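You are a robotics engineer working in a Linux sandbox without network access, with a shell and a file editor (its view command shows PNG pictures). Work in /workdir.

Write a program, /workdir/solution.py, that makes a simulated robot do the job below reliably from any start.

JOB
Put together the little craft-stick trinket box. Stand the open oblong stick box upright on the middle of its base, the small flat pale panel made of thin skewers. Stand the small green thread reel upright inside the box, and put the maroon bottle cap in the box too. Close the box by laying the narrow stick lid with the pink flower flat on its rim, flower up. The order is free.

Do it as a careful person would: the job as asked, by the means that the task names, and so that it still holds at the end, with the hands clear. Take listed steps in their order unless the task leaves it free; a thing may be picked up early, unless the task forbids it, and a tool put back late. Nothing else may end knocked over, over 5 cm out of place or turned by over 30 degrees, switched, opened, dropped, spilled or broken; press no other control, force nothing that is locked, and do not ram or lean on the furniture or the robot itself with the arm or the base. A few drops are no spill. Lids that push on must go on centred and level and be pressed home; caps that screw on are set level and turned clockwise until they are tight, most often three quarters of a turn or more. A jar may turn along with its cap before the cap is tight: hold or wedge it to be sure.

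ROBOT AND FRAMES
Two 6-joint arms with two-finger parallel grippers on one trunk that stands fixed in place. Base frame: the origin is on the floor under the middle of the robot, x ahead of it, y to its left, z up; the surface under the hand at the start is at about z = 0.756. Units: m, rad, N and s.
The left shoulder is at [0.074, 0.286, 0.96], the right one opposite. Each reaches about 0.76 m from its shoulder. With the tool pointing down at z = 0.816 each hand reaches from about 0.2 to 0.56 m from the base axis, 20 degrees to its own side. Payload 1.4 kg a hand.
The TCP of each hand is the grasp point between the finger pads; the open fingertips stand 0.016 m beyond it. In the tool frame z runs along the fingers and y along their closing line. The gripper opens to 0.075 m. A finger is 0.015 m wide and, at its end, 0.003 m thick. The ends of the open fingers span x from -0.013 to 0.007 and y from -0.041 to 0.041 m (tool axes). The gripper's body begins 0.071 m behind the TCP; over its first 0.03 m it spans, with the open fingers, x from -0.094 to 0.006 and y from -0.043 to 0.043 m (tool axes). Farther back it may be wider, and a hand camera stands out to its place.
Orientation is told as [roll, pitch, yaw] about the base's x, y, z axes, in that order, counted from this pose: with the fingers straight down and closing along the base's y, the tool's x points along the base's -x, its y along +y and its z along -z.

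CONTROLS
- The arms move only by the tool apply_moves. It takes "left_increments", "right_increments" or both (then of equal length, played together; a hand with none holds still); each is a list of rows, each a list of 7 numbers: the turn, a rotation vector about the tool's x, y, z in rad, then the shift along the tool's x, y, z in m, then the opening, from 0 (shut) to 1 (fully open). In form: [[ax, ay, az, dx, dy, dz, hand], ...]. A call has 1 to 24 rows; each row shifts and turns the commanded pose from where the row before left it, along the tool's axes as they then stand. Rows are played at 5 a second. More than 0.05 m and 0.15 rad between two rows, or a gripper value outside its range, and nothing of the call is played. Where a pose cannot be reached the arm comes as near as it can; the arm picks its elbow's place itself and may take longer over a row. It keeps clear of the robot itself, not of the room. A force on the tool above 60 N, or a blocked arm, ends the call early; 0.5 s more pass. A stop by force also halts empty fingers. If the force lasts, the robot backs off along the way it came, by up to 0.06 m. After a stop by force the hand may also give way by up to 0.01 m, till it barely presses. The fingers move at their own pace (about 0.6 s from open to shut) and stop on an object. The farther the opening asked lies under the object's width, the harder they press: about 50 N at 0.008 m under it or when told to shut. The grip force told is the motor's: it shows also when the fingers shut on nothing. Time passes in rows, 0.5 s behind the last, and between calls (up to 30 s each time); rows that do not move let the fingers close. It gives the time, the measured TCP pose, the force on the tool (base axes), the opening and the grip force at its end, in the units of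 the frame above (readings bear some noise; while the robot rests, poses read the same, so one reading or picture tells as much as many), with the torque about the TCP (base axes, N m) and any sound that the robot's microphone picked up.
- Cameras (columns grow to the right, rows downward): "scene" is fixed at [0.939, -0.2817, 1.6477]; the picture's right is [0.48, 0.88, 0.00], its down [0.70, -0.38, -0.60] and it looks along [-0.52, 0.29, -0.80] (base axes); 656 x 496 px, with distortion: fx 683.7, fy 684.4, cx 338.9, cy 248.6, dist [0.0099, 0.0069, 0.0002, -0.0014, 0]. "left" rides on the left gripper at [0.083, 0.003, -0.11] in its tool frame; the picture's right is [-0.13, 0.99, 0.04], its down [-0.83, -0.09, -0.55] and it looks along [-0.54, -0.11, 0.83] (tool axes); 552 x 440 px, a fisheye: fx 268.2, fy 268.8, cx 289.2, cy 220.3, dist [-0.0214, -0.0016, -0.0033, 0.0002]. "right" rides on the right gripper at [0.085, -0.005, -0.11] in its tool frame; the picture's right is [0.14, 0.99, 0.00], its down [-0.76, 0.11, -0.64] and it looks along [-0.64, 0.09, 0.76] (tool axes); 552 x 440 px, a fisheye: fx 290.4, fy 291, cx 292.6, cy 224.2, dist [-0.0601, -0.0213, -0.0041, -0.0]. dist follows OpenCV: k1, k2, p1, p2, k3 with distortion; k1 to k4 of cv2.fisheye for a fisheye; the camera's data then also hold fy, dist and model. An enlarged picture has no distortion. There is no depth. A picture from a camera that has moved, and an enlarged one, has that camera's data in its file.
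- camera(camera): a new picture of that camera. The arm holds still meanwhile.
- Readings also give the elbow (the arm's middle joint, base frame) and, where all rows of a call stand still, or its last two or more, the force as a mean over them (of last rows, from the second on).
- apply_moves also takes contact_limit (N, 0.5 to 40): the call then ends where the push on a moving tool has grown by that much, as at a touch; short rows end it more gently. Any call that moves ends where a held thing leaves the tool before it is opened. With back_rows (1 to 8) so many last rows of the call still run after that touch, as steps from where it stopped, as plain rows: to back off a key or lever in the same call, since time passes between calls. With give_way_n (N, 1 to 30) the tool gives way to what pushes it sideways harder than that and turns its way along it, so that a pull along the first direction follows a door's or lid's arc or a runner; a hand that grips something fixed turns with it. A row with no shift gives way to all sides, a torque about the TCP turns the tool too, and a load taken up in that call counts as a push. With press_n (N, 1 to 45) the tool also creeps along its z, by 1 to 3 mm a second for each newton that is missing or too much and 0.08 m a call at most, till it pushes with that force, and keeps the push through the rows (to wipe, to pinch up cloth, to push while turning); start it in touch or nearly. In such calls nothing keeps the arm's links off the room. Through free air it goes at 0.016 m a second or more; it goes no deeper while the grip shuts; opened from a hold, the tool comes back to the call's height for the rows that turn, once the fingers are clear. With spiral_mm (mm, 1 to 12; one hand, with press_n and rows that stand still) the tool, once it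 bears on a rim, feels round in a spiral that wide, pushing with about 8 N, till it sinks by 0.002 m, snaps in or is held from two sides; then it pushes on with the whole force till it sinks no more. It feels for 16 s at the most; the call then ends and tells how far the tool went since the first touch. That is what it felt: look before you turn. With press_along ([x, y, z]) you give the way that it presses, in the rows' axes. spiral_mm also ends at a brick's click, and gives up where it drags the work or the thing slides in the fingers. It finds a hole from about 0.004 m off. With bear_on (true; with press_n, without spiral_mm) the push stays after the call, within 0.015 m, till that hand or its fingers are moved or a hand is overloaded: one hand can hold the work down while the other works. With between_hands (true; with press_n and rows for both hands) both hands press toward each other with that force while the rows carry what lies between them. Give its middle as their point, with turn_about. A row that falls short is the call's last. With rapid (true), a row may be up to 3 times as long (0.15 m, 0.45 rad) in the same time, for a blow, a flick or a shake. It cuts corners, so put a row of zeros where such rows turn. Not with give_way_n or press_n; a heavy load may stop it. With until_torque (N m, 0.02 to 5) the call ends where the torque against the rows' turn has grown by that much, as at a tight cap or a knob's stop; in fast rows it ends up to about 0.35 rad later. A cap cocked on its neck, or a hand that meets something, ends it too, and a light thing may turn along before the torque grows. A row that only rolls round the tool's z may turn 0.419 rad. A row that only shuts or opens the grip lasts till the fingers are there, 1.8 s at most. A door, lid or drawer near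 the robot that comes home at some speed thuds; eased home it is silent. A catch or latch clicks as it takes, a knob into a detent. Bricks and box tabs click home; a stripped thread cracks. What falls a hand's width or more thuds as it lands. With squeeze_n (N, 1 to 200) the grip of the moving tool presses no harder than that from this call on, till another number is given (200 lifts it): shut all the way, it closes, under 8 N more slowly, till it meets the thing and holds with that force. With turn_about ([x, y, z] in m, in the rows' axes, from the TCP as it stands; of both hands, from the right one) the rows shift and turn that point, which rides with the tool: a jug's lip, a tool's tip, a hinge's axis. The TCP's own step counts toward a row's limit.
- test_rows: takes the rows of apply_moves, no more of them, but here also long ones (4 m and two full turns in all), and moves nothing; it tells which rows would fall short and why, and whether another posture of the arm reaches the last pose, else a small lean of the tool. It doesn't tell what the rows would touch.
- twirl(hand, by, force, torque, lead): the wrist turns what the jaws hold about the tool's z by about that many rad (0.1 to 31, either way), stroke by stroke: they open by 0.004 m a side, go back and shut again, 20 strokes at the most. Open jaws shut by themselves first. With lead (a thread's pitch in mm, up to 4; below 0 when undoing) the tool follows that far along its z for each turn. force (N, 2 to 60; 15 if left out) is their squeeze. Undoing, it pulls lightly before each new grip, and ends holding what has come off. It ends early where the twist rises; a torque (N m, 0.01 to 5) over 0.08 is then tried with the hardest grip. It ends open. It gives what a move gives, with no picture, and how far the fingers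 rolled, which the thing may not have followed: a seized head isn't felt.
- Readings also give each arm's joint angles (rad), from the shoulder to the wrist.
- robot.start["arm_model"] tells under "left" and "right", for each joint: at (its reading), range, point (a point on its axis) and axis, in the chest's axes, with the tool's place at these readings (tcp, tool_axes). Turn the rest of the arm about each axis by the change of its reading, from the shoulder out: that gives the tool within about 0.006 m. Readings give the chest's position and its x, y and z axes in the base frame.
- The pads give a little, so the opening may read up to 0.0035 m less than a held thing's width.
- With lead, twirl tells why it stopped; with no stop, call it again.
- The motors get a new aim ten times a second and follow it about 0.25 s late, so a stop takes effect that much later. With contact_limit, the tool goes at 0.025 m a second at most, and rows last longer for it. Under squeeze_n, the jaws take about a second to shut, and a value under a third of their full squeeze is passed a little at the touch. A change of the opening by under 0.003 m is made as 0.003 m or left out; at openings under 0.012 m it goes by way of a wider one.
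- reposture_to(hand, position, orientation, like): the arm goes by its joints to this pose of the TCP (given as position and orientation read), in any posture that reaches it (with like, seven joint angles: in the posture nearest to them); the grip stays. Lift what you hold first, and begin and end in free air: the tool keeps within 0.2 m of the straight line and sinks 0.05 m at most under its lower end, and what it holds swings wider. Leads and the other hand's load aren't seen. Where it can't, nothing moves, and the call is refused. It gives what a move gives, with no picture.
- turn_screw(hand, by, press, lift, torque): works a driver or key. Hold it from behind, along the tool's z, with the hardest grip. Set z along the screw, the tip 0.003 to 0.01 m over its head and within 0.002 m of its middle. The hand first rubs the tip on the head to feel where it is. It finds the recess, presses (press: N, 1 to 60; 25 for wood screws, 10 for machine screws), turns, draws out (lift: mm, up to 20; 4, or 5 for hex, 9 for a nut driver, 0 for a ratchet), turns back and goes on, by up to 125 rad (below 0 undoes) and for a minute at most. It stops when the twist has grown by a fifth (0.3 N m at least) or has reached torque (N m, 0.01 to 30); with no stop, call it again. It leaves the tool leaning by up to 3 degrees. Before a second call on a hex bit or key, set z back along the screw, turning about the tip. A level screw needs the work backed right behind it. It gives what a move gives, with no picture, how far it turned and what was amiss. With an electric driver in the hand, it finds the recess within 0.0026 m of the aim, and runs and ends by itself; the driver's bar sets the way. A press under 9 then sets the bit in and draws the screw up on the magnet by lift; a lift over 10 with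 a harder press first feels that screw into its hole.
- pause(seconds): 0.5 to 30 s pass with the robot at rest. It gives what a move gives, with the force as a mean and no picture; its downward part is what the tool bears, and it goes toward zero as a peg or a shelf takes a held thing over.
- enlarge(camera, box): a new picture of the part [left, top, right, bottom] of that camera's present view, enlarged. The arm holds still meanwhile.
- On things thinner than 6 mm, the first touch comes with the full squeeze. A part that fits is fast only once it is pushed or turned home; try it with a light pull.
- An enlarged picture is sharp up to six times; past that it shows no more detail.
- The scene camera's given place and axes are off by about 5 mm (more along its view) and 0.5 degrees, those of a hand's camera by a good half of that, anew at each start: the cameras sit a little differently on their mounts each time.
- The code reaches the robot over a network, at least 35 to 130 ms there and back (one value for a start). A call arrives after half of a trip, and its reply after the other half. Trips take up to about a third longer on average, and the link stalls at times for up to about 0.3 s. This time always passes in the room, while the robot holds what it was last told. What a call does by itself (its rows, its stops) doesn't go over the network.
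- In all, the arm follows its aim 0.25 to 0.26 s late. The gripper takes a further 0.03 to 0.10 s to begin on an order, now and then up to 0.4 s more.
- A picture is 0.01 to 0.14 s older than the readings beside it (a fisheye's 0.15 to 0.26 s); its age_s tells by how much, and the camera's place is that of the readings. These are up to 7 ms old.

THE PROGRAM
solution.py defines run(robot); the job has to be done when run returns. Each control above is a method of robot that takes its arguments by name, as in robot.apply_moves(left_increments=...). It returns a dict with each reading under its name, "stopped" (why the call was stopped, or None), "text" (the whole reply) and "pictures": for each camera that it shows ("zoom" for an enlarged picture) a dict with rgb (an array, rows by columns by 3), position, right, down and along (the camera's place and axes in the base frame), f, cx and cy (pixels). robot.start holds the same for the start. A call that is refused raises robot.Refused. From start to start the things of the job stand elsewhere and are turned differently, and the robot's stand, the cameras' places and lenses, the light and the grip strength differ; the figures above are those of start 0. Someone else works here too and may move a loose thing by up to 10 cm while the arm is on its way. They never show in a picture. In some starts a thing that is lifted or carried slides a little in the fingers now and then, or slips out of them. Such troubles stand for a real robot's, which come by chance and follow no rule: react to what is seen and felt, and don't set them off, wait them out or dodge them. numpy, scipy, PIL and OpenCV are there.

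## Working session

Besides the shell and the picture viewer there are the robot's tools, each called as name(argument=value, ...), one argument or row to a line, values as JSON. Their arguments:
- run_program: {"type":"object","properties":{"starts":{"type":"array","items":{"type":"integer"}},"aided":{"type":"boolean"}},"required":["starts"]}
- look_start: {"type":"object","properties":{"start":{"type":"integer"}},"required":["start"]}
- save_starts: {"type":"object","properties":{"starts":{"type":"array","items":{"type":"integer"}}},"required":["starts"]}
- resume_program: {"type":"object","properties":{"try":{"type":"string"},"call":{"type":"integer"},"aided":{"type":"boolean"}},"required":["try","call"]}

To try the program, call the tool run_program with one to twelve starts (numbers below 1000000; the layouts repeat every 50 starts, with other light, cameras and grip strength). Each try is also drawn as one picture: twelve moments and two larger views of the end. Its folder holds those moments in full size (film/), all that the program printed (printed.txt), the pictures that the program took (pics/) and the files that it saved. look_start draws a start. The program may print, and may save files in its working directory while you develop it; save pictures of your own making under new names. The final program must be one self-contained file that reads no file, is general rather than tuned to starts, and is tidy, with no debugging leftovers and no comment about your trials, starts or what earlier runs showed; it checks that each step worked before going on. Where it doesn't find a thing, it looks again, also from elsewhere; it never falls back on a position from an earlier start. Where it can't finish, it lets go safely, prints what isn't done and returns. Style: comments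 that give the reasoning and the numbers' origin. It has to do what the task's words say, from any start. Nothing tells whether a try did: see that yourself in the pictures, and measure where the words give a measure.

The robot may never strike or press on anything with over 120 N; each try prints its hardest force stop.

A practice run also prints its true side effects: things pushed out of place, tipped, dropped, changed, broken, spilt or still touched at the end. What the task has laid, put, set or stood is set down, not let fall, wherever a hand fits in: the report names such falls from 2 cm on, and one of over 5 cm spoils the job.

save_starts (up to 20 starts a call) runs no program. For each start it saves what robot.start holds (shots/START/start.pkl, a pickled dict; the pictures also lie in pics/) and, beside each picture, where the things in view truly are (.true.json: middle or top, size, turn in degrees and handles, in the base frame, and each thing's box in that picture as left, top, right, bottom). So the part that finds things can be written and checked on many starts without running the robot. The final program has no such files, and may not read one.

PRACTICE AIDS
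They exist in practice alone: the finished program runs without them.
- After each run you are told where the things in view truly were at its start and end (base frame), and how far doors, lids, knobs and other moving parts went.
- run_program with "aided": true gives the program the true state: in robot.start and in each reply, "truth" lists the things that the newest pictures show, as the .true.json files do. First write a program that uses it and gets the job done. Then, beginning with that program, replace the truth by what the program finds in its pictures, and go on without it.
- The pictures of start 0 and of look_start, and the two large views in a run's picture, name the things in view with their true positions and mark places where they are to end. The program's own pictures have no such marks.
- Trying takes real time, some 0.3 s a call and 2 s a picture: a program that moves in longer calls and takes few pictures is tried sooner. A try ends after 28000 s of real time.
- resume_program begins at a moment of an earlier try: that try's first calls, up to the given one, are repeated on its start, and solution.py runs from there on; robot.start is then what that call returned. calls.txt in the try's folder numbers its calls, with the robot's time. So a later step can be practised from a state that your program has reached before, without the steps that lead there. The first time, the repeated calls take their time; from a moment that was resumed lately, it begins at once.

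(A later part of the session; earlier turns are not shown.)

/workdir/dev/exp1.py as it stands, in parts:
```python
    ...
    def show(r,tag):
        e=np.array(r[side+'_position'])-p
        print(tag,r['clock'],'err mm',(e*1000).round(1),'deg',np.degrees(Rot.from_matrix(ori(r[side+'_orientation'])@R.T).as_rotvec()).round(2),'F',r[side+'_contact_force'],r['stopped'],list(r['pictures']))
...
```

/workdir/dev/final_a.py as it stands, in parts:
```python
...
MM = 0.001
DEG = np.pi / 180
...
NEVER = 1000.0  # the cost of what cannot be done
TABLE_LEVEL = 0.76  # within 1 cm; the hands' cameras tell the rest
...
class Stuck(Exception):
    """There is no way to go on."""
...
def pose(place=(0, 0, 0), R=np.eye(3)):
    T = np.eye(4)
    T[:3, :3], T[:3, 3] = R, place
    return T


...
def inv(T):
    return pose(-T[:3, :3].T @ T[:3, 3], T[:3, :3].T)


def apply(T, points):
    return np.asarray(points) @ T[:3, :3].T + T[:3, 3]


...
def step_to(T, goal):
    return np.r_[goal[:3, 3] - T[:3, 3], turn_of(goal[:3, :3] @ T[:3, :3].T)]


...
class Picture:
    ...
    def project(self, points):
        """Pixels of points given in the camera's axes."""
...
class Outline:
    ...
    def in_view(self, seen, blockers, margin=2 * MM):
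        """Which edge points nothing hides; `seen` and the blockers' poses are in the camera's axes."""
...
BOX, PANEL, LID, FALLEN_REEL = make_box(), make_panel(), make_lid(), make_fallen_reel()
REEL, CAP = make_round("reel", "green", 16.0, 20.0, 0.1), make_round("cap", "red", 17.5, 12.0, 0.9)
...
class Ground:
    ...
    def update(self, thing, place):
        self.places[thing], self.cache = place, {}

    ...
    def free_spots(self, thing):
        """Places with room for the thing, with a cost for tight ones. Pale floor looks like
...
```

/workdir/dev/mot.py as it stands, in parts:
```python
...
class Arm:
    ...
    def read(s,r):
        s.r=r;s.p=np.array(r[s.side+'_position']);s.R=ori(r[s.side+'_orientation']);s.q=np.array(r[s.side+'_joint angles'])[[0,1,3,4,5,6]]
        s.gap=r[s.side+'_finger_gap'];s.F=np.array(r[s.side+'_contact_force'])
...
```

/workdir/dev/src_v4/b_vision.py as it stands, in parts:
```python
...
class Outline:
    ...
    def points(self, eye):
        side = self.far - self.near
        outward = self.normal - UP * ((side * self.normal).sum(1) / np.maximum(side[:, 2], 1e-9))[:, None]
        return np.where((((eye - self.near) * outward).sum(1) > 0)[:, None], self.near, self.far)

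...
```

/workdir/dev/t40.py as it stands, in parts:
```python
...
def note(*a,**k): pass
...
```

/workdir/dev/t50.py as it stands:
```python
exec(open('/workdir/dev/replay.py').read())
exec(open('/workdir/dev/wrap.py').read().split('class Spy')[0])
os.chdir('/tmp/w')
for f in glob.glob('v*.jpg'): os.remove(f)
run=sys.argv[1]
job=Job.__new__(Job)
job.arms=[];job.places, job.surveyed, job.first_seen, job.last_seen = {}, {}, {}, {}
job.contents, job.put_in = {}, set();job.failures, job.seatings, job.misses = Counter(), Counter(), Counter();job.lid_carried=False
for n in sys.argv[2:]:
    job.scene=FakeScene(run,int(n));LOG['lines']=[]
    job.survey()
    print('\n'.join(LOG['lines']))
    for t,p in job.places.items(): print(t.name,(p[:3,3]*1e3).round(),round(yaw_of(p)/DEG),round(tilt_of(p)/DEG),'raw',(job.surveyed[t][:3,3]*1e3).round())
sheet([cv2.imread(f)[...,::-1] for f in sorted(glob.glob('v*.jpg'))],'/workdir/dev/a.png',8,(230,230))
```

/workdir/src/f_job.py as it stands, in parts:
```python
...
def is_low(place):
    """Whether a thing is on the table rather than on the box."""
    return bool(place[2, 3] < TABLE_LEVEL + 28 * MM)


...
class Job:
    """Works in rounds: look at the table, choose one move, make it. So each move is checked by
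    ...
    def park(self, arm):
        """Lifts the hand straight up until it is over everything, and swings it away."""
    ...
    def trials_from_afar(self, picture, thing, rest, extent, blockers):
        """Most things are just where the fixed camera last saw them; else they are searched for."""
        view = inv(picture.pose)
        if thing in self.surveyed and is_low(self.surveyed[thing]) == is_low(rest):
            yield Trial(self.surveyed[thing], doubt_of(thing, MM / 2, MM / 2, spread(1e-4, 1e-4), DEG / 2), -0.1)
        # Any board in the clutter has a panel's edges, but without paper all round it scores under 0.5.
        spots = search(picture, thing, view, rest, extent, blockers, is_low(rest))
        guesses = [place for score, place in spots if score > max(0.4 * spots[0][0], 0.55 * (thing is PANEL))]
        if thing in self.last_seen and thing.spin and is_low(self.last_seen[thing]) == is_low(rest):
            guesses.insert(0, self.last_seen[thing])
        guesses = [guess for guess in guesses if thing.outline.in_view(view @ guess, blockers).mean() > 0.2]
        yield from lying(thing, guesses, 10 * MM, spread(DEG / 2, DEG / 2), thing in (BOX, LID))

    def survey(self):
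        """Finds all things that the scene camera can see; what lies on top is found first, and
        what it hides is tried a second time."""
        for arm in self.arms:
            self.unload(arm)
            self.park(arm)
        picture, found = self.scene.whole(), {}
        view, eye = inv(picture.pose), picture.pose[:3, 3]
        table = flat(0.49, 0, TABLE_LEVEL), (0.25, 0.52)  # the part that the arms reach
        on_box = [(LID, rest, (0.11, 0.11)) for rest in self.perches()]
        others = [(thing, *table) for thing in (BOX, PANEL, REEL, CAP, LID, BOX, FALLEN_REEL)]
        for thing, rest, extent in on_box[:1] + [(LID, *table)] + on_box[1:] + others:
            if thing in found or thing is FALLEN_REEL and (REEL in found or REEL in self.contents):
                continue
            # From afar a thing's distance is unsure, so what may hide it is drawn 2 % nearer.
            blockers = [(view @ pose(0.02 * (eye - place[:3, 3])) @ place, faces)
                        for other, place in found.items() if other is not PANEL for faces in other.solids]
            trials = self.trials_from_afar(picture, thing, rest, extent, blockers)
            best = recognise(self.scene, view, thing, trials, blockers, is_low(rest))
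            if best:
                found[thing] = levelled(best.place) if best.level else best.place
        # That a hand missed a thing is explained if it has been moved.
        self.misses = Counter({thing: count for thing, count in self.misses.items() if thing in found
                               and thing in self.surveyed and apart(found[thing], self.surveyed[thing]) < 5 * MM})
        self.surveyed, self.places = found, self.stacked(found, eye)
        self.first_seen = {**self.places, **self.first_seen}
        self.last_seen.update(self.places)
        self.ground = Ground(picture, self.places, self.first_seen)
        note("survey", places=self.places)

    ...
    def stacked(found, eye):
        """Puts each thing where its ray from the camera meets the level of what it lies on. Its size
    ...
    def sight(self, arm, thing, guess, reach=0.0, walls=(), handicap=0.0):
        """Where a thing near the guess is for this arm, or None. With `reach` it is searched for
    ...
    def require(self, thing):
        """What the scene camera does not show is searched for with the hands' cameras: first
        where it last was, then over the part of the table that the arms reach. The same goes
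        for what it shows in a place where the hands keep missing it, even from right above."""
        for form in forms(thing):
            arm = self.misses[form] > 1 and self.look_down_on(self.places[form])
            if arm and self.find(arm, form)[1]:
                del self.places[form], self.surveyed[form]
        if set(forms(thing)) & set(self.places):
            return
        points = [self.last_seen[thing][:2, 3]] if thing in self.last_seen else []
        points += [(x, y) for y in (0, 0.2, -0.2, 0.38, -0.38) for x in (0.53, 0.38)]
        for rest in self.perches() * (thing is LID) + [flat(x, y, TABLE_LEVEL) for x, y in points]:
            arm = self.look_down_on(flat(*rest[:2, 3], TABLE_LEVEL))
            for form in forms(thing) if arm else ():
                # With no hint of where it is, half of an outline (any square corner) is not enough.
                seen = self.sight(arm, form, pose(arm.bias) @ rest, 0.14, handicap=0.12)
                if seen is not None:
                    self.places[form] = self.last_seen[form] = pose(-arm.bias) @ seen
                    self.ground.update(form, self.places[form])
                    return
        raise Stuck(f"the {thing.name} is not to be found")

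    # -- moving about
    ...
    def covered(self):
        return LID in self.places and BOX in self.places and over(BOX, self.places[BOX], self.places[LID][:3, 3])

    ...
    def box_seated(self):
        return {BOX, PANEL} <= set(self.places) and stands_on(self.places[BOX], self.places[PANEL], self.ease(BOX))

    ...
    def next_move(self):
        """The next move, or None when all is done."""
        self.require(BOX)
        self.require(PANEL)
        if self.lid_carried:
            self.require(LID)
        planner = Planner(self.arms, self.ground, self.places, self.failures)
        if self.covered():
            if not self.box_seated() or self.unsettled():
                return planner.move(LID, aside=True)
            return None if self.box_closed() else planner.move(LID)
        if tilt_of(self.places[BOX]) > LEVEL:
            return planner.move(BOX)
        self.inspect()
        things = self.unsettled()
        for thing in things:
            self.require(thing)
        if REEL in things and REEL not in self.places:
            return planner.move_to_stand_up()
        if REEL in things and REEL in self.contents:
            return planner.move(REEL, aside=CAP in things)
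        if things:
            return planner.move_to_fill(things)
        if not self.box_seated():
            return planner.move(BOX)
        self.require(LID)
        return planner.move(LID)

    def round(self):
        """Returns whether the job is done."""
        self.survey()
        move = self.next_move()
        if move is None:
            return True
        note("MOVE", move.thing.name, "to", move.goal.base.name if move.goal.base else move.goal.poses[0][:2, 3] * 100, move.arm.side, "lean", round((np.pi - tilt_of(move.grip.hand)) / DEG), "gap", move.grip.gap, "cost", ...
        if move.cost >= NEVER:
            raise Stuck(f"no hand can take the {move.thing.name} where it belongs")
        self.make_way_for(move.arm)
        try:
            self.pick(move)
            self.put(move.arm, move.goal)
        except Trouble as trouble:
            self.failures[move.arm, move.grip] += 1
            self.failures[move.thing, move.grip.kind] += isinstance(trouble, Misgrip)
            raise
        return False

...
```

```bash
cd /workdir && python - <<'E'
p='src/f_job.py';s=open(p).read()
def sub(a,b):
    global s
    assert s.count(a)==1,a
    s=s.replace(a,b)
sub('''        guesses = [guess for guess in guesses if thing.outline.in_view(view @ guess, blockers).mean() > 0.2]
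''','''        # One straight edge of wood could be anything, so a fifth of the thing's own marks has to show.
        guesses = [guess for guess in guesses if thing.marks.in_view(view @ guess, blockers).mean() > 0.2]
''')
sub('''        points = [self.last_seen[thing][:2, 3]] if thing in self.last_seen else []
        points += [(x, y) for y in (0, 0.2, -0.2, 0.38, -0.38) for x in (0.53, 0.38)]
''','''        points = [(x, y) for y in (0, 0.2, -0.2, 0.38, -0.38) for x in (0.53, 0.38)]
        if thing in self.last_seen:
            # It may only be washed out by glare, so the hands keep clear of where it was.
            points.insert(0, self.last_seen[thing][:2, 3])
            self.ground.update(thing, self.last_seen[thing])
''')
sub('''                    self.places[form] = self.last_seen[form] = pose(-arm.bias) @ seen
                    self.ground.update(form, self.places[form])
                    return
        raise Stuck(f"the {thing.name} is not to be found")
''','''                    place = pose(-arm.bias) @ seen if is_low(rest) else self.lid_by_box(arm, seen)
                    self.places[form] = self.last_seen[form] = place
                    self.ground.update(form, place)
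                    return
        raise Stuck(f"the {thing.name} is not to be found")

    def lid_by_box(self, arm, lid):
        """The place of a lid that a hand sees on the box. It is reckoned from the rim as the same
        hand sees it, so that the arm's errors cancel."""
        guess = pose(arm.bias) @ self.places[BOX]
        box = self.sight(arm, BOX, guess, 0.03, [(lid, faces) for faces in LID.solids])
        note("  box under lid", box is not None and step_to(guess, box) / np.repeat([MM, DEG], 3))
        return self.places[BOX] @ inv(guess if box is None else box) @ lid
''')
sub('''        self.require(BOX)
        self.require(PANEL)
        if self.lid_carried:
            self.require(LID)
''','''        for thing in (BOX, PANEL, LID):
            self.require(thing)
        note("required", places=self.places)
''')
sub('''        if not self.box_seated():
            return planner.move(BOX)
        self.require(LID)
        return planner.move(LID)
''','''        return planner.move(LID if self.box_seated() else BOX)
''')
sub('''        if move is None:
            return True
''','''        if move and move.cost >= NEVER and move.thing in self.surveyed.keys() - self.contents:
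            # The scene camera may have mistaken something for it, so a hand has a look first.
            self.misses[move.thing] = 2
            move = self.next_move()
        if move is None:
            for arm in self.arms:
                self.park(arm)
            return True
''')
open(p,'w').write(s)
E
python dev/t50.py 053_start49 4 103 | tail -16
cat > dev/blind.py <<'E'
_tfa=Job.trials_from_afar
def _blind(self,picture,thing,*a):
    return [] if thing is LID else _tfa(self,picture,thing,*a)
Job.trials_from_afar=_blind
E
dev/build.sh && cat dev/brief.py | head -30
```

```text
[0 0s]   fit lid 0.0 0.09 [-0.2  0.2  0.8  0.  -0.  -1.5] #39
[0 0s]   fit lid 0.0 0.08 [ 1.3 -0.5  1.5  0.  -0.  -1. ] #40
[0 0s]   fit lid 0.0 0.55 [-0.9 -0.5  0.8  0.   0.  -2.8] #41
[0 0s]   fit lid 0.15 0.15 [  1.2   0.3   0.1   4.1 -13.   -3.4] #42
[0 0s]   fit lid 0.15 0.12 [ 1.3 -0.1  0.6  1.2 -1.8 -2. ] #43
[0 0s]   fit lid 0.15 0.5 [-0.7 -0.   1.3  4.2  1.6 -2.2] #44
[0 0s] survey panel
[0 0s] survey box
[0 0s] survey lid
[0 0s] survey reel
[0 0s] survey cap
panel [529. -53. 760.] 2 0 raw [529. -53. 760.]
box [526. -51. 767.] 8 0 raw [537. -65. 791.]
lid [536. -74. 767.] 5 0 raw [533. -71. 761.]
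reel [505. 135. 760.] 0 0 raw [516. 117. 782.]
cap [516. 194. 760.] 0 0 raw [519. 189. 766.]
import sys,glob,re,os
for a in sys.argv[1:]:
  for d in sorted(glob.glob(f'/workdir/runs/{a}*'),key=lambda d:int(d.split('start')[-1])):
    out=[]
    for l in open(d+'/log.txt'):
        n=l[1:].split(' ')[0]
        m=re.search(r'MOVE (.*?) to (\w*).* (left|right) lean (\d+) gap (\S+) cost (\S+)',l)
        if m: out.append(f'{n}:{m[1]}>{m[2][:1] or "s"} {m[3][0].upper()}{m[4]} c{m[6]}')
        elif 'PRINT' in l and 'on purpose' not in l: out.append(f'!{n} '+re.sub(r'.*(PRINT (Looking (again, since )?)?|hand\): )','',l.strip())[:48].upper())
    print(os.path.basename(d)[9:]+':',' | '.join(out))
```

```bash
cd /workdir && python - <<'E'
p='src/f_job.py';s=open(p).read()
def sub(a,b):
    global s
    assert s.count(a)==1,a
    s=s.replace(a,b)
sub('''        # One straight edge of wood could be anything, so a fifth of the thing's own marks has to show.
        guesses = [guess for guess in guesses if thing.marks.in_view(view @ guess, blockers).mean() > 0.2]
''','''        guesses = [guess for guess in guesses if thing.outline.in_view(view @ guess, blockers).mean() > 0.2]
''')
sub('''        self.surveyed, self.places = found, self.stacked(found, eye)
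''','''        self.surveyed, self.places = found, self.stacked(found, eye)
        if self.covered() and is_low(self.places[LID]):
            # A strip of wood that shows under the box can only be the panel's.
            del self.surveyed[LID], self.places[LID]
''')
open(p,'w').write(s)
E
python dev/t50.py 053_start49 4 103 | tail -8; dev/build.sh
```

```text
[0 0s] survey panel
[0 0s] survey box
[0 0s] survey reel
[0 0s] survey cap
panel [529. -53. 760.] 2 0 raw [529. -53. 760.]
box [526. -51. 767.] 8 0 raw [537. -65. 791.]
reel [505. 135. 760.] 0 0 raw [516. 117. 782.]
cap [516. 194. 760.] 0 0 raw [519. 189. 766.]
```

run_program(
  starts=[49],
  aided=true,
)

```text
start 49: the program ran to its end; ended at 842 s after 861 calls; force stops 0; side effects: none; picture: runs/054_start49/film.png
truly, at the start (base frame, m): stick box middle [0.618, -0.266, 0.792], turned -3.0 degrees; middle of the skewer panel, across the skewers top [0.545, -0.074, 0.776], turned -84.0 degrees; green thread reel middle [0.523, 0.106, 0.779], turned -94.0 degrees; stick box top [0.618, -0.269, 0.778], turned 2.0 degrees; maroon bottle cap middle [0.533, 0.164, 0.775], turned -56.0 degrees; flower lid middle [0.444, -0.321, 0.782], turned 155.0 degrees; peg lever middle [0.536, 0.025, 0.78], turned to -0.0 degrees (shut 0.0, open 16.0); clamping peg middle [0.536, 0.032, 0.772], turned -88.0 degrees; skewer panel middle [0.545, -0.074, 0.773], turned -84.0 degrees
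truly, at the end (base frame, m): stick box middle [0.541, -0.076, 0.799], turned -179.0 degrees; middle of the skewer panel, across the skewers top [0.545, -0.074, 0.776], turned -84.0 degrees; green thread reel middle [0.519, -0.076, 0.795], turned 115.0 degrees; stick box top [0.541, -0.074, 0.785], turned -175.0 degrees; maroon bottle cap middle [0.561, -0.075, 0.791], turned -16.0 degrees; flower lid middle [0.537, -0.074, 0.834], turned -170.0 degrees; cotton rag middle [0.483, 0.677, 0.77], its own corners [[0.32, 0.79, 0.771], [0.365, 0.533, 0.771], [0.628, 0.573, 0.77], [0.583, 0.829, 0.771]], 100% lying open
truly, parts that move: peg lever turns from 0 (shut) to 16 (open) degrees: -0 at the start, -0 to -0 on the way, -0 at the end
The trinket box is put together.
```

```bash
cd /workdir && python dev/brief.py 054; grep -n "survey lid\|box under\|search lid\|PRINT\|MOVE\|survey box" runs/054_start49/log.txt | cut -c1-200
```

```text
49: 47:box>s R30 c20.0 | !50 THE BOX IS NOT WHERE IT WAS. | 73:box>s R30 c22.0 | 152:box>p R30 c19.2 | 256:cap>b L40 c6.6 | 369:reel>s L20 c6.6 | 530:fallen reel>s R20 c2.6 | !540 THE FALLEN REEL IS NOT WHERE IT WAS. | 623:reel>b R20 c4.2 | 757:lid>b R30 c9.8 | !861 THE TRINKET BOX IS PUT TOGETHER.
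26:[15 7s] survey box | true [ 619.5 -268.3  769. ] yaw 0 tilt 0 err [-13.6  15.   -9. ] esttilt 0.0
30:[19 24s]   search lid [(0.15, [-30.0, -46.0])] #26
36:[28 40s]   search lid [] #32
39:[32 50s]   search lid [(0.17, [2.0, -76.0])] #35
44:[36 57s]   search lid [(0.28, [124.0, -64.0])] #40
50:[44 72s]   search lid [(0.79, [-92.0, -126.0]), (0.25, [48.0, 140.0])] #46
57:[47 72s] survey box | true [ 626.5 -329.3  769. ] yaw 0 tilt 0 err [-20.6  76.   -9. ] esttilt 0.0
60:[47 72s] survey lid | true [ 444.3 -322.8  769. ] yaw 149 tilt 0 err [-2.7  0.2  1.3] esttilt 0.0
62:[47 72s] MOVE box to [ 50. -20.] right lean 30 gap 0.075 cost 20.0 [-6.3  0.  45.4]
67:[50 90s] PRINT Looking again, since the box is not where it was.
105:[70 97s] survey box | true [ 626.5 -329.3  769. ] yaw 0 tilt 0 err [-13.1  13.6  -9. ] esttilt 0.0
108:[72 112s]   search lid [(0.85, [0.0, 4.0]), (0.27, [-58.0, 0.0]), (0.16, [-100.0, -18.0])] #89
112:[73 112s] survey box | true [ 626.5 -329.3  769. ] yaw 0 tilt 0 err [-13.1  13.6  -9. ] esttilt 0.0
115:[73 112s] survey lid | true [ 444.3 -322.8  769. ] yaw 149 tilt 0 err [-3.2  5.4 -2.6] esttilt 0.0
117:[73 112s] MOVE box to [ 50. -20.] right lean 30 gap 0.075 cost 22.0 [-6.3  0.  45.4]
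231:[151 195s]   search lid [(0.91, [-6.0, 6.0]), (0.26, [-66.0, 0.0])] #151
237:[152 195s] survey box | true [ 513.1 -214.   769. ] yaw -76 tilt 0 err [-11.4  11.5  -7. ] esttilt 0.0
238:[152 195s] survey lid | true [ 444.3 -322.8  769. ] yaw 149 tilt 0 err [-9.7 13.  -4.6] esttilt 0.0
240:[152 195s] MOVE box to panel right lean 30 gap 0.075 cost 19.2 [-18.7  -0.   45.4]
393:[253 274s] survey box | true [539.4 -73.8 776. ] yaw -176 tilt 0 err [-14.   21.7  -9. ] esttilt 0.0
396:[255 287s]   search lid [(0.9, [-4.0, 10.0]), (0.26, [-60.0, 2.0]), (0.15, [-104.0, -4.0])] #228
400:[256 287s] survey box | true [539.4 -73.8 776. ] yaw -176 tilt 0 err [-14.   21.7  -9. ] esttilt 0.0
403:[256 287s] survey lid | true [ 444.3 -322.8  769. ] yaw 149 tilt 0 err [-10.5  26.1  -8.6] esttilt 0.0
405:[256 287s] MOVE cap to box left lean 40 gap 0.016 cost 6.6 [ -8.8 -16.5  19.8]
591:[358 373s] survey box | true [540.4 -73.8 776. ] yaw -176 tilt 0 err [-14.1  21.5  -9. ] esttilt 0.0
593:[360 388s]   search lid [(0.95, [0.0, -2.0]), (0.16, [-54.0, -6.0])] #338
597:[361 388s] survey box | true [540.4 -73.8 776. ] yaw -176 tilt 0 err [-14.1  21.5  -9. ] esttilt 0.0
599:[361 388s] survey lid | true [ 444.3 -322.8  769. ] yaw 149 tilt 0 err [-9.6 25.4 -9.2] esttilt 0.0
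613:[369 392s] MOVE reel to [50.  6.] left lean 20 gap 0.048 cost 6.6 [-3.6  0.  30.4]
706:[442 458s] survey box | true [540.4 -73.8 776. ] yaw -176 tilt 0 err [-14.1  21.5  -9. ] esttilt 0.0
707:[444 475s]   search lid [(0.98, [-4.0, -4.0]), (0.19, [-60.0, -10.0])] #397
711:[445 475s] survey box | true [540.4 -73.8 776. ] yaw -176 tilt 0 err [-14.1  21.5  -9. ] esttilt 0.0
712:[445 475s] survey lid | true [ 444.3 -322.8  769. ] yaw 149 tilt 0 err [-13.4  23.3  -7.2] esttilt 0.0
832:[530 547s] MOVE fallen reel to [30.4  1.3] right lean 20 gap 0.048 cost 2.6 [-7.4  0.  28.1]
842:[540 569s] PRINT Looking again, since the fallen reel is not where it was.
872:[562 579s] survey box | true [540.4 -73.8 776. ] yaw -176 tilt 0 err [-14.1  21.5  -9. ] esttilt 0.0
873:[564 595s]   search lid [(0.94, [0.0, 0.0]), (0.26, [-62.0, -8.0]), (0.17, [34.0, -28.0])] #546
877:[565 595s] survey box | true [540.4 -73.8 776. ] yaw -176 tilt 0 err [-14.1  21.5  -9. ] esttilt 0.0
878:[565 595s] survey lid | true [ 444.3 -322.8  769. ] yaw 149 tilt 0 err [-14.   24.2  -6.4] esttilt 0.0
970:[623 651s] MOVE reel to box right lean 20 gap 0.048 cost 4.2 [-3.6  0.  30.4]
1147:[744 737s] survey box | true [539.4 -73.8 776. ] yaw -176 tilt 0 err [-14.2  21.4  -9. ] esttilt 0.0
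1148:[746 752s]   search lid [(0.98, [2.0, -2.0]), (0.16, [-54.0, -8.0])] #718
1152:[747 752s] survey box | true [539.4 -73.8 776. ] yaw -176 tilt 0 err [-14.2  21.4  -9. ] esttilt 0.0
1153:[747 752s] survey lid | true [ 444.3 -322.8  769. ] yaw 149 tilt 0 err [-12.2  24.6  -8.9] esttilt 0.0
1170:[757 757s] MOVE lid to box right lean 30 gap 0.058 cost 9.8 [-23.7  -0.   17.4]
1171:[759 762s]   search lid [(0.51, [-2.0, -3.0]), (0.2, [-29.0, 17.0]), (0.19, [-49.0, -32.0])] #730
1335:[853 815s] survey box | true [539.4 -73.8 776. ] yaw -176 tilt 0 err [-13.5  21.4  -9. ] esttilt 0.0
1336:[856 834s]   search lid [(0.67, [2.0, 0.0]), (0.34, [-36.0, 19.0]), (0.31, [-56.0, -34.0])] #837
1342:[859 834s]   box under lid [-0.   1.6  0.8  0.   0.   1.3]
1344:[859 834s] survey box | true [539.4 -73.8 776. ] yaw -176 tilt 0 err [-13.5  21.4  -9. ] esttilt 0.0
1345:[859 834s] survey lid | true [538.2 -75.3 821. ] yaw -176 tilt 0 err [-13.1  22.2  -9. ] esttilt 0.0
1346:[861 842s] PRINT The trinket box is put together.
```

View /workdir/runs/054_start49/film.png

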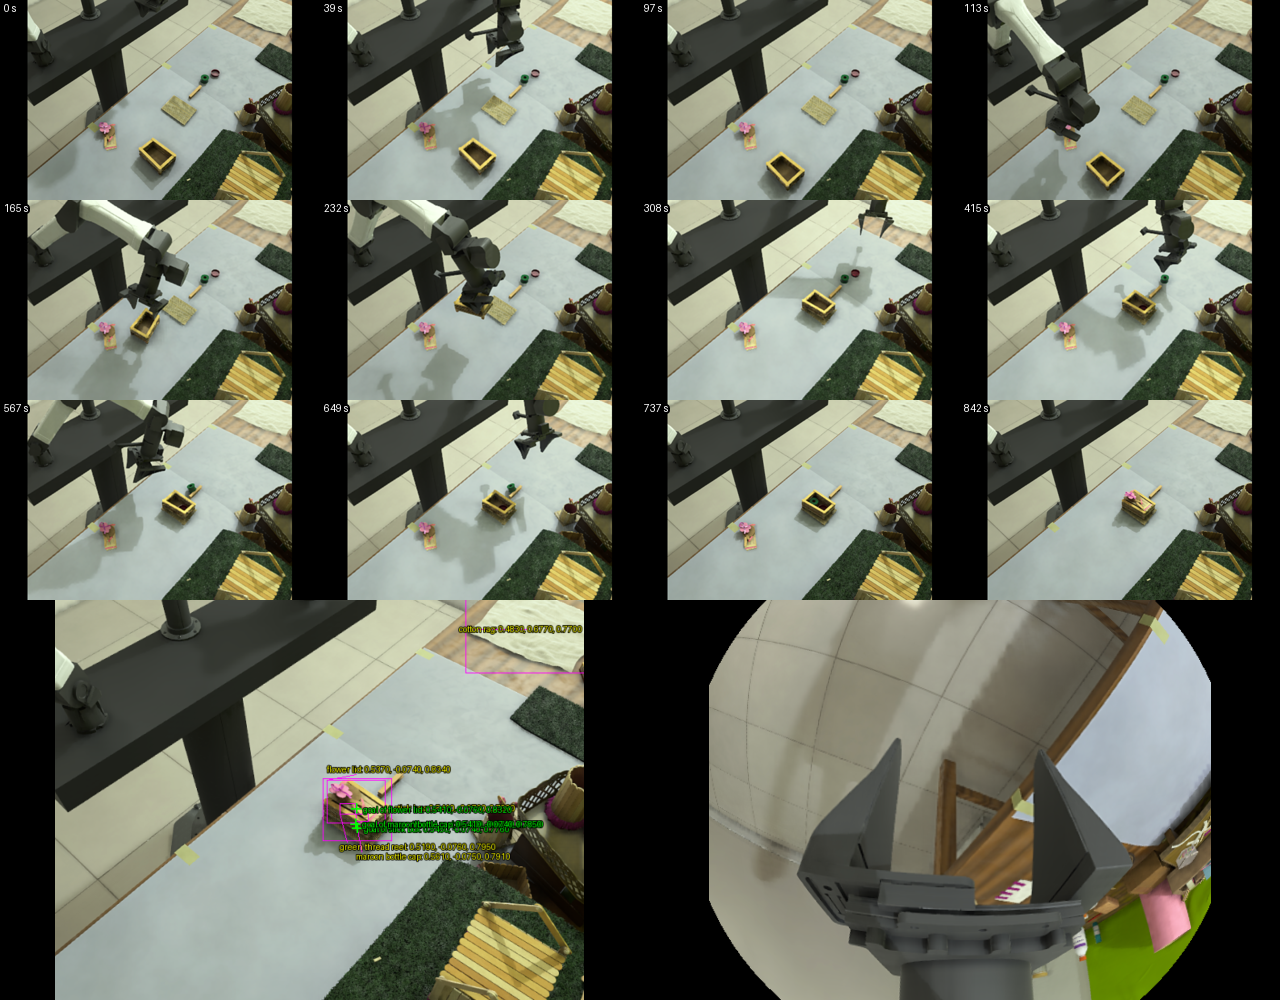

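```bash
cd /workdir && sed -n '690,845p' runs/054_start49/log.txt | awk '!/fit / || $7>0.5 || $8>0.5 && $8<1.01' | cut -c1-170 | head -110; sed -n 878,972p runs/054_start49/log.txt | grep -v "  fit " | cut -c1-170
```

```text
[434 458s]   fit cap 0.0 0.35 [ 2.5 -3.4  1.   0.   0.   0. ] #382
[434 458s]   fit cap 0.1 0.17 [-3.8 -1.7 -0.1 -0.  -0.   0. ] #383
[435 458s]   fit cap 0.0 0.4 [ 3.5 -0.2 -0.4  0.  -0.  -0. ] #384
[435 458s]   fit cap 0.1 0.27 [ 2.8 -1.6 -0.8  0.  -0.   0. ] #385
[436 458s]   fit lid 0.0 0.24 [ 0.4 -2.6 -0.7  0.1 -0.  -1.9] #386
[437 458s]   fit lid 0.0 0.1 [-0.1 -0.   1.   0.  -0.  -1.6] #387
[438 458s]   fit lid 0.0 0.11 [ 1.4  0.2  0.9  0.1 -0.1 -1.4] #388
[439 458s]   fit lid 0.0 0.6 [-1.8  0.3  2.8  0.1  0.  -2.8] #389
[439 458s]   fit lid 0.15 0.21 [ 1.4 -1.9 -0.8  2.5 -3.4 -2.9] #390
[439 458s]   fit lid 0.15 0.14 [  1.1   0.4  -0.1   4.2 -12.9  -3.4] #391
[439 458s]   fit lid 0.15 0.13 [ 1.3 -0.2  0.7  1.1 -1.9 -1.9] #392
[439 458s]   fit lid 0.15 0.6 [-2.1  1.5  1.9  3.5  0.8 -2.5] #393
[442 458s] survey panel | true [544.9 -73.4 769. ] yaw 2 tilt 0 err [-15.9  20.3  -9. ] esttilt 0.0
[442 458s] survey box | true [540.4 -73.8 776. ] yaw -176 tilt 0 err [-14.1  21.5  -9. ] esttilt 0.0
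[444 475s]   search lid [(0.98, [-4.0, -4.0]), (0.19, [-60.0, -10.0])] #397
[445 475s]   fit lid 0.12 0.9 [-1.   0.6  2.  -0.8  0.7 -2.4] #398
[445 475s] look lid [79.1  0.4] | true [ 444.3 -322.8  769. ] yaw 149 tilt 0 err [1.8 1.1 0.7] esttilt 0.0
[445 475s] survey panel | true [544.9 -73.4 769. ] yaw 2 tilt 0 err [-15.9  20.3  -9. ] esttilt 0.0
[445 475s] survey box | true [540.4 -73.8 776. ] yaw -176 tilt 0 err [-14.1  21.5  -9. ] esttilt 0.0
[445 475s] survey lid | true [ 444.3 -322.8  769. ] yaw 149 tilt 0 err [-13.4  23.3  -7.2] esttilt 0.0
[447 480s]   search box [(0.99, [-0.0, 2.0]), (0.22, [-38.0, -5.0]), (0.22, [-86.0, -33.0])] #399
[448 480s]   fit box 0.0 0.93 [ 0.8 -0.3  0.   1.  -0.6  0.9] #400
[448 480s] look box [92.7  1.2] | true [540.4 -73.8 776. ] yaw -176 tilt 0 err [ 0.8 -0.7 -1.2] esttilt 0.0
[448 480s]   bias right [ 14.8 -22.2   7.8] shift [-0.4 -0.  -0. ] False
[449 480s]   search reel [(0.19, [26.0, 25.0]), (0.22, [-31.0, 27.0]), (0.19, [-28.0, -27.0])] #401
[450 480s]   fit reel 0.0 0.24 [-1.  1. -0. -0. -0. -0.] #402
[451 480s]   fit reel 0.0 0.0 [ 6.9  5.6  0.2 -0.   0.  -0. ] #403
[452 480s]   fit reel 0.0 0.22 [ 1.4 13.5  0.2 -0.  -0.   0. ] #404
[453 480s]   fit reel 0.0 0.02 [-3.  -7.1 -0.2  0.  -0.   0. ] #405
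[453 480s]   fit reel 0.15 0.14 [ 1.2 -1.3  0.1  0.1  0.2  0. ] #406
[453 480s]   fit reel 0.15 0.0 [ 6.2  4.2  1.2 -1.5  1.1  0. ] #407
[453 480s]   fit reel 0.15 0.17 [ 2.2  7.4  0.9 -0.3 -0.  -0. ] #408
[453 480s]   fit reel 0.15 0.04 [-4.8 -3.7 -1.1  0.1 -0.1 -0. ] #409
[454 480s]   search fallen reel [(0.26, [-27.0, -7.0]), (0.26, [-13.0, -27.0]), (0.26, [27.0, 29.0])] #410
[459 480s]   search cap [(0.62, [18.0, -0.0]), (0.37, [6.0, -16.0]), (0.33, [28.0, 5.0])] #419
[460 480s]   fit cap 0.0 0.75 [ 3.1 -0.8 -0.2 -0.   0.  -0. ] #420
[461 480s]   fit cap 0.0 0.23 [6.2 1.2 0.1 0.  0.  0. ] #421
[462 480s]   fit cap 0.0 0.15 [ 0.5 -4.4 -0.1 -0.  -0.   0. ] #422
[463 480s]   fit cap 0.0 0.04 [ 4.4  5.6  0.3  0.  -0.  -0. ] #423
[463 480s]   fit cap 0.15 0.78 [ 3.3 -1.4  0.8 -3.2 -3.   0. ] #424
[463 480s] look cap [100.    2.2] | true [562. -75. 785.] yaw -16 tilt 0 err [ 0.4 -0.6 -1.3] esttilt 0.0
[463 480s] inside cap [-21.    3.    8.8] 0 true [-21.5   2.7   9. ]
[465 488s]   search box [(0.92, [-4.0, 2.0]), (0.26, [-42.0, 3.0]), (0.25, [-87.0, 7.0])] #425
[466 488s]   fit box 0.0 0.73 [ 2.5 -1.1 -0.4  0.2  0.7  0.7] #426
[466 488s]   fit box 0.0 0.57 [-3.1  2.9  3.   1.5  2.4  4. ] #427
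[467 488s]   fit box 0.0 0.22 [-4.3 -1.2  3.   0.9 -0.   6.1] #428
[467 488s]   fit box 0.0 0.36 [ 2.2 -2.8  4.2 -1.2  1.4 11.9] #429
[468 488s]   fit box 0.0 0.18 [-0.3 -2.6  0.2 -0.7 -0.1  8.5] #430
[468 488s]   fit box 0.0 0.21 [-1.8 -2.8  1.7 -0.5 -0.8  8.1] #431
[468 488s]   fit box 0.0 0.72 [-1.6  0.5 -0.4  0.2  0.7  0.7] #432
[468 488s]   fit box 0.0 0.56 [-5.2  3.7  1.8  2.2  1.7  4.7] #433
[468 488s]   fit box 0.15 0.72 [ 2.4 -1.  -0.3  0.2  0.8  0.7] #434
[468 488s] look box [93.9  1.4] | true [540.4 -73.8 776. ] yaw -176 tilt 0 err [ 0.3 -0.5 -1.4] esttilt 0.0
[468 488s]   bias right [ 14.4 -22.    7.6] shift [-0.4  0.2 -0.3] False
[469 488s]   search reel [(0.25, [-2.0, 22.0]), (0.25, [-26.0, -2.0]), (0.25, [-21.0, 16.0])] #435
[470 488s]   fit reel 0.0 0.1 [-8.   4.4  0.1 -0.  -0.  -0. ] #436
[471 488s]   fit reel 0.0 0.27 [ 5.3 -1.9  0.2 -0.   0.  -0. ] #437
[472 488s]   fit reel 0.0 0.22 [ 2.  -2.3  0.1  0.   0.  -0. ] #438
[473 488s]   fit reel 0.0 0.11 [ 2.8  2.   0.1 -0.  -0.  -0. ] #439
[473 488s]   fit reel 0.15 0.25 [ 0.9  3.4  0.3  1.  -0.7 -0. ] #440
[473 488s]   fit reel 0.15 0.22 [ 4.4 -3.2  1.2 -0.1 -0.4 -0. ] #441
[473 488s]   fit reel 0.15 0.14 [ 5.7  7.7  1.4 -1.3 -0.2  0. ] #442
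[473 488s]   fit reel 0.15 0.03 [-5.6  1.1 -1.5 -0.3  0.1  0. ] #443
[474 488s]   search fallen reel [(0.32, [-24.0, 2.0]), (0.29, [-21.0, -10.0]), (0.29, [-21.0, 16.0])] #444
[475 488s]   fit fallen reel 0.0 0.53 [ 2.3 -0.9  0.5  0.   0.   2.3] #445
[480 495s]   search box [(1.0, [2.0, -2.0]), (0.22, [-35.0, -9.0]), (0.21, [-84.0, -23.0])] #453
[481 495s]   fit box 0.0 0.93 [ 0.5 -0.4 -0.   0.2 -0.6  0.3] #454
[481 495s] look box [94.5  1.2] | true [540.4 -73.8 776. ] yaw -176 tilt 0 err [ 1.9 -3.1 -1.5] esttilt 0.0
[481 495s]   bias right [ 16.  -24.6   7.5] shift [ 1.6 -2.6 -0.1] False
[482 495s]   search reel [(0.19, [-18.0, -24.0]), (0.19, [-28.0, -26.0]), (0.21, [-32.0, 27.0])] #455
[483 495s]   fit reel 0.0 0.28 [-8.5 10.4 -0.  -0.  -0.   0. ] #456
[484 495s]   fit reel 0.0 0.22 [ 2.4  7.5  0.1 -0.   0.  -0. ] #457
[485 495s]   fit reel 0.0 0.0 [ 8.5  5.5  0.3 -0.   0.  -0. ] #458
[486 495s]   fit reel 0.0 0.05 [-5.3 -8.5 -0.3  0.   0.   0. ] #459
[486 495s]   fit reel 0.15 0.28 [-8.2 10.  -0.2 -0.6 -1.  -0. ] #460
[486 495s]   fit reel 0.15 0.22 [ 1.7  7.8  0.9 -0.3 -0.1 -0. ] #461
[486 495s]   fit reel 0.15 0.0 [ 8.5  5.   1.6 -2.   1.8  0. ] #462
[486 495s]   fit reel 0.15 0.1 [ 2.3  5.4  0.9 -0.8 -0.7  0. ] #463
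[487 495s]   search fallen reel [(0.27, [-25.0, -10.0]), (0.24, [-12.0, -27.0]), (0.24, [-24.0, -22.0])] #464
[496 511s]   search reel [(0.79, [8.0, -6.0]), (0.32, [0.0, 0.0]), (0.17, [-88.0, -6.0])] #473
[497 511s]   fit reel 0.12 0.43 [ 0.8  1.1 -2.1  0.2 -0.7 -0. ] #474
[498 511s]   fit reel 0.12 0.42 [ 8.6 -4.7 -1.6  0.3 -0.7 -0. ] #475
[499 511s]   fit reel 0.12 0.0 [0. 0. 0. 0. 0. 0.] #476
[499 511s]   fit reel 0.12 0.42 [ 8.6 -4.7 -1.6  0.3 -0.7 -0. ] #477
[499 511s]   fit reel 0.27 0.48 [  3.3  -0.2  -3.7  -1.7 -10.4   0. ] #478
[500 511s]   search fallen reel [(0.76, [4.0, -4.0]), (0.38, [6.0, 8.0]), (0.31, [-6.0, 2.0])] #479
[501 511s]   fit fallen reel 0.12 0.56 [ 3.4  1.2 -4.5  0.1 -1.4 -4.6] #480
[503 511s]   fit fallen reel 0.12 0.62 [ 7.1 -3.2 -4.5 -0.  -1.3 -1.3] #483
[503 511s]   fit fallen reel 0.27 0.54 [ 3.6  1.2 -4.6  0.2 -1.9 -5. ] #484
[508 528s]   search reel [(0.58, [-20.0, 64.0]), (0.43, [-26.0, 56.0]), (0.25, [-30.0, 40.0])] #485
[509 528s]   fit reel 0.12 0.4 [ 2.4  5.9 -5.3 -0.3  1.3 -0. ] #486
[509 528s]   fit reel 0.12 0.53 [-2.1 -3.7  8.3  0.8 -0.9 -0. ] #487
[510 528s]   fit reel 0.12 0.28 [ 2.6 -2.8 -0.8  0.2  0.4 -0. ] #488
[511 528s]   fit reel 0.12 0.0 [ 1.  -0.9  0.1  0.   0.   0. ] #489
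[511 528s]   fit reel 0.27 0.45 [ 1.8  6.  -5.   1.   3.8 -0. ] #490
[512 528s]   search fallen reel [(0.66, [-26.0, 56.0]), (0.45, [-32.0, 46.0]), (0.43, [-20.0, 68.0])] #491
[521 547s]   search reel [(0.19, [-44.0, -100.0]), (0.22, [-134.0, 6.0]), (0.19, [-120.0, 8.0])] #497
[522 547s]   fit reel 0.12 0.0 [0. 0. 0. 0. 0. 0.] #498
[523 547s]   fit reel 0.12 0.32 [ 1.8  1.1 -0.1 -0.3 -0.1 -0. ] #499
[524 547s]   fit reel 0.12 0.26 [ 0.6  0.8  0.1 -0.2 -0.1 -0. ] #500
[525 547s]   fit reel 0.12 0.0 [0. 0. 0. 0. 0. 0.] #501
[525 547s]   fit reel 0.27 0.0 [0. 0. 0. 0. 0. 0.] #502
[526 547s]   search fallen reel [(0.24, [-120.0, 4.0]), (0.19, [-42.0, -94.0]), (0.22, [-136.0, 8.0])] #503
[527 547s]   fit fallen reel 0.12 0.75 [ 0.5 -0.9 -0.  -0.6 -0.1 -6.6] #504
[530 547s]   fit fallen reel 0.27 0.75 [ 0.8 -0.9 -0.1 -0.7 -0.1 -6.5] #508
[530 547s] look fallen reel [46.2  4.8]
[530 547s] MOVE fallen reel to [30.4  1.3] right lean 20 gap 0.048 cost 2.6 [-7.4  0.  28.1]
[536 569s]   search fallen reel [(0.2, [51.0, 27.0]), (0.19, [51.0, 45.0]), (0.18, [55.0, 58.0])] #509
[540 569s] PRINT Looking again, since the fallen reel is not where it was.
[545 579s]   fit lid 0.0 0.12 [-7.8 -3.  -5.5 -0.1 -0.   1.3] #518
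[565 595s] survey lid | true [ 444.3 -322.8  769. ] yaw 149 tilt 0 err [-14.   24.2  -6.4] esttilt 0.0
[567 600s]   search box [(0.99, [-0.0, 2.0]), (0.21, [-38.0, -5.0]), (0.22, [-84.0, -29.0])] #548
[568 600s] look box [90.2  1.2] | true [540.4 -73.8 776. ] yaw -176 tilt 0 err [ 0.9 -1.  -0.8] esttilt 0.0
[568 600s]   bias right [ 14.9 -22.5   8.2] shift [ 0.  -0.3  0.3] False
[569 600s]   search reel [(0.2, [26.0, 23.0]), (0.22, [-33.0, 27.0]), (0.19, [-27.0, -27.0])] #550
[574 600s]   search fallen reel [(0.27, [7.0, 29.0]), (0.26, [-13.0, -28.0]), (0.26, [19.0, 32.0])] #559
[579 600s]   search cap [(0.62, [18.0, -0.0]), (0.36, [6.0, -15.0]), (0.31, [27.0, 7.0])] #568
[583 600s] look cap [100.    2.2] | true [562. -75. 785.] yaw -16 tilt 0 err [ 0.4 -0.7 -0.9] esttilt 0.0
[583 600s] inside cap [-21.    3.1   9. ] 0 true [-21.5   2.7   9. ]
[587 617s]   search box [(0.95, [4.0, 4.0]), (0.27, [-31.0, 16.0]), (0.19, [-44.0, 73.0])] #574
[590 617s] look box [100.    1.4] | true [540.4 -73.8 776. ] yaw -176 tilt 0 err [3.4 0.7 0.9] esttilt 0.0
[590 617s]   bias left [ 17.4 -20.9   9.9] shift [1.7 6.7 1.9] False
[591 617s]   search reel [(0.21, [22.0, 15.0]), (0.21, [30.0, -19.0]), (0.21, [30.0, 21.0])] #584
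[595 617s]   search fallen reel [(0.24, [-8.0, 14.0]), (0.27, [-22.0, 9.0]), (0.24, [-28.0, -3.0])] #593
[604 635s]   search box [(1.0, [-2.0, -0.0]), (0.25, [-44.0, -8.0]), (0.29, [-85.0, -21.0])] #602
[605 635s] look box [93.9  1. ] | true [540.4 -73.8 776. ] yaw -176 tilt 0 err [ 0.3 -1.3 -0.5] esttilt 0.0
[605 635s]   bias right [ 14.4 -22.8   8.5] shift [-0.5 -0.4  0.3] False
[606 635s]   search reel [(0.23, [-18.0, -24.0]), (0.23, [-29.0, -7.0]), (0.21, [-29.0, -17.0])] #604
[611 635s]   search fallen reel [(0.29, [-24.0, -0.0]), (0.3, [-7.0, -29.0]), (0.3, [-27.0, -15.0])] #613
[619 651s]   search reel [(0.82, [2.0, -12.0]), (0.27, [-8.0, -10.0]), (0.19, [-4.0, -20.0])] #622
[623 651s] look reel [100.    1.6] | true [517.  30. 766.] yaw -112 tilt 30 err [6.3 0.4 9.2] esttilt 29.0
[623 651s] fill plan: stay 4.2 move 1000.0
[623 651s] MOVE reel to box right lean 20 gap 0.048 cost 4.2 [-3.6  0.  30.4]
[628 668s]   search reel [(0.61, [1.0, 1.0]), (0.19, [-66.0, -4.0]), (0.18, [6.0, 122.0])] #629
```

```bash
cd /workdir && ls runs/054_start49/pics/*_scene.png | tr '\n' ' '; cat >> dev/t50.py <<'E'
if os.environ.get('GROUND'):
    g=job.ground;pic=job.scene.w;im=cv2.resize(pic.data['rgb'],None,fx=4,fy=4,interpolation=cv2.INTER_CUBIC)
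    idx=np.argwhere(g.clutter>0);P=np.c_[idx*g.CELL+g.CORNER,np.full(len(idx),TABLE_LEVEL)]
    for p in pic.project(apply(inv(pic.pose),P)): cv2.circle(im,tuple(int(v) for v in (p+.5)*4),2,(255,0,0),-1)
    sp,c=g.free_spots(REEL)
    for p,cc in zip(pic.project(apply(inv(pic.pose),sp[:,:3,3])),c): cv2.circle(im,tuple(int(v) for v in (p+.5)*4),5,(0,0,255) if cc<1 else (0,200,200),-1)
    x,y=(pic.project(apply(inv(pic.pose),job.places[BOX][:3,3]))*4).astype(int)
    cv2.imwrite('/workdir/dev/a.png',im[max(y-550,0):y+550,max(x-900,0):x+600,::-1])
E
n=$(ls runs/054_start49/pics/*_scene.png | sed -n 6p | xargs basename | cut -d_ -f1); echo $n; GROUND=1 python dev/t50.py 054_start49 4 $((10#$n)) | tail -4
```

```text
runs/054_start49/pics/000_scene.png runs/054_start49/pics/004_scene.png runs/054_start49/pics/064_scene.png runs/054_start49/pics/150_scene.png runs/054_start49/pics/269_scene.png runs/054_start49/pics/378_scene.png runs/054_start49/pics/460_scene.png runs/054_start49/pics/584_scene.png runs/054_start49/pics/770_scene.png runs/054_start49/pics/871_scene.png 378
[0 0s] survey reel
panel [529. -53. 760.] 2 0 raw [529. -53. 760.]
box [526. -52. 767.] -175 0 raw [537. -67. 791.]
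reel [505. 135. 760.] 0 0 raw [516. 117. 782.]
```

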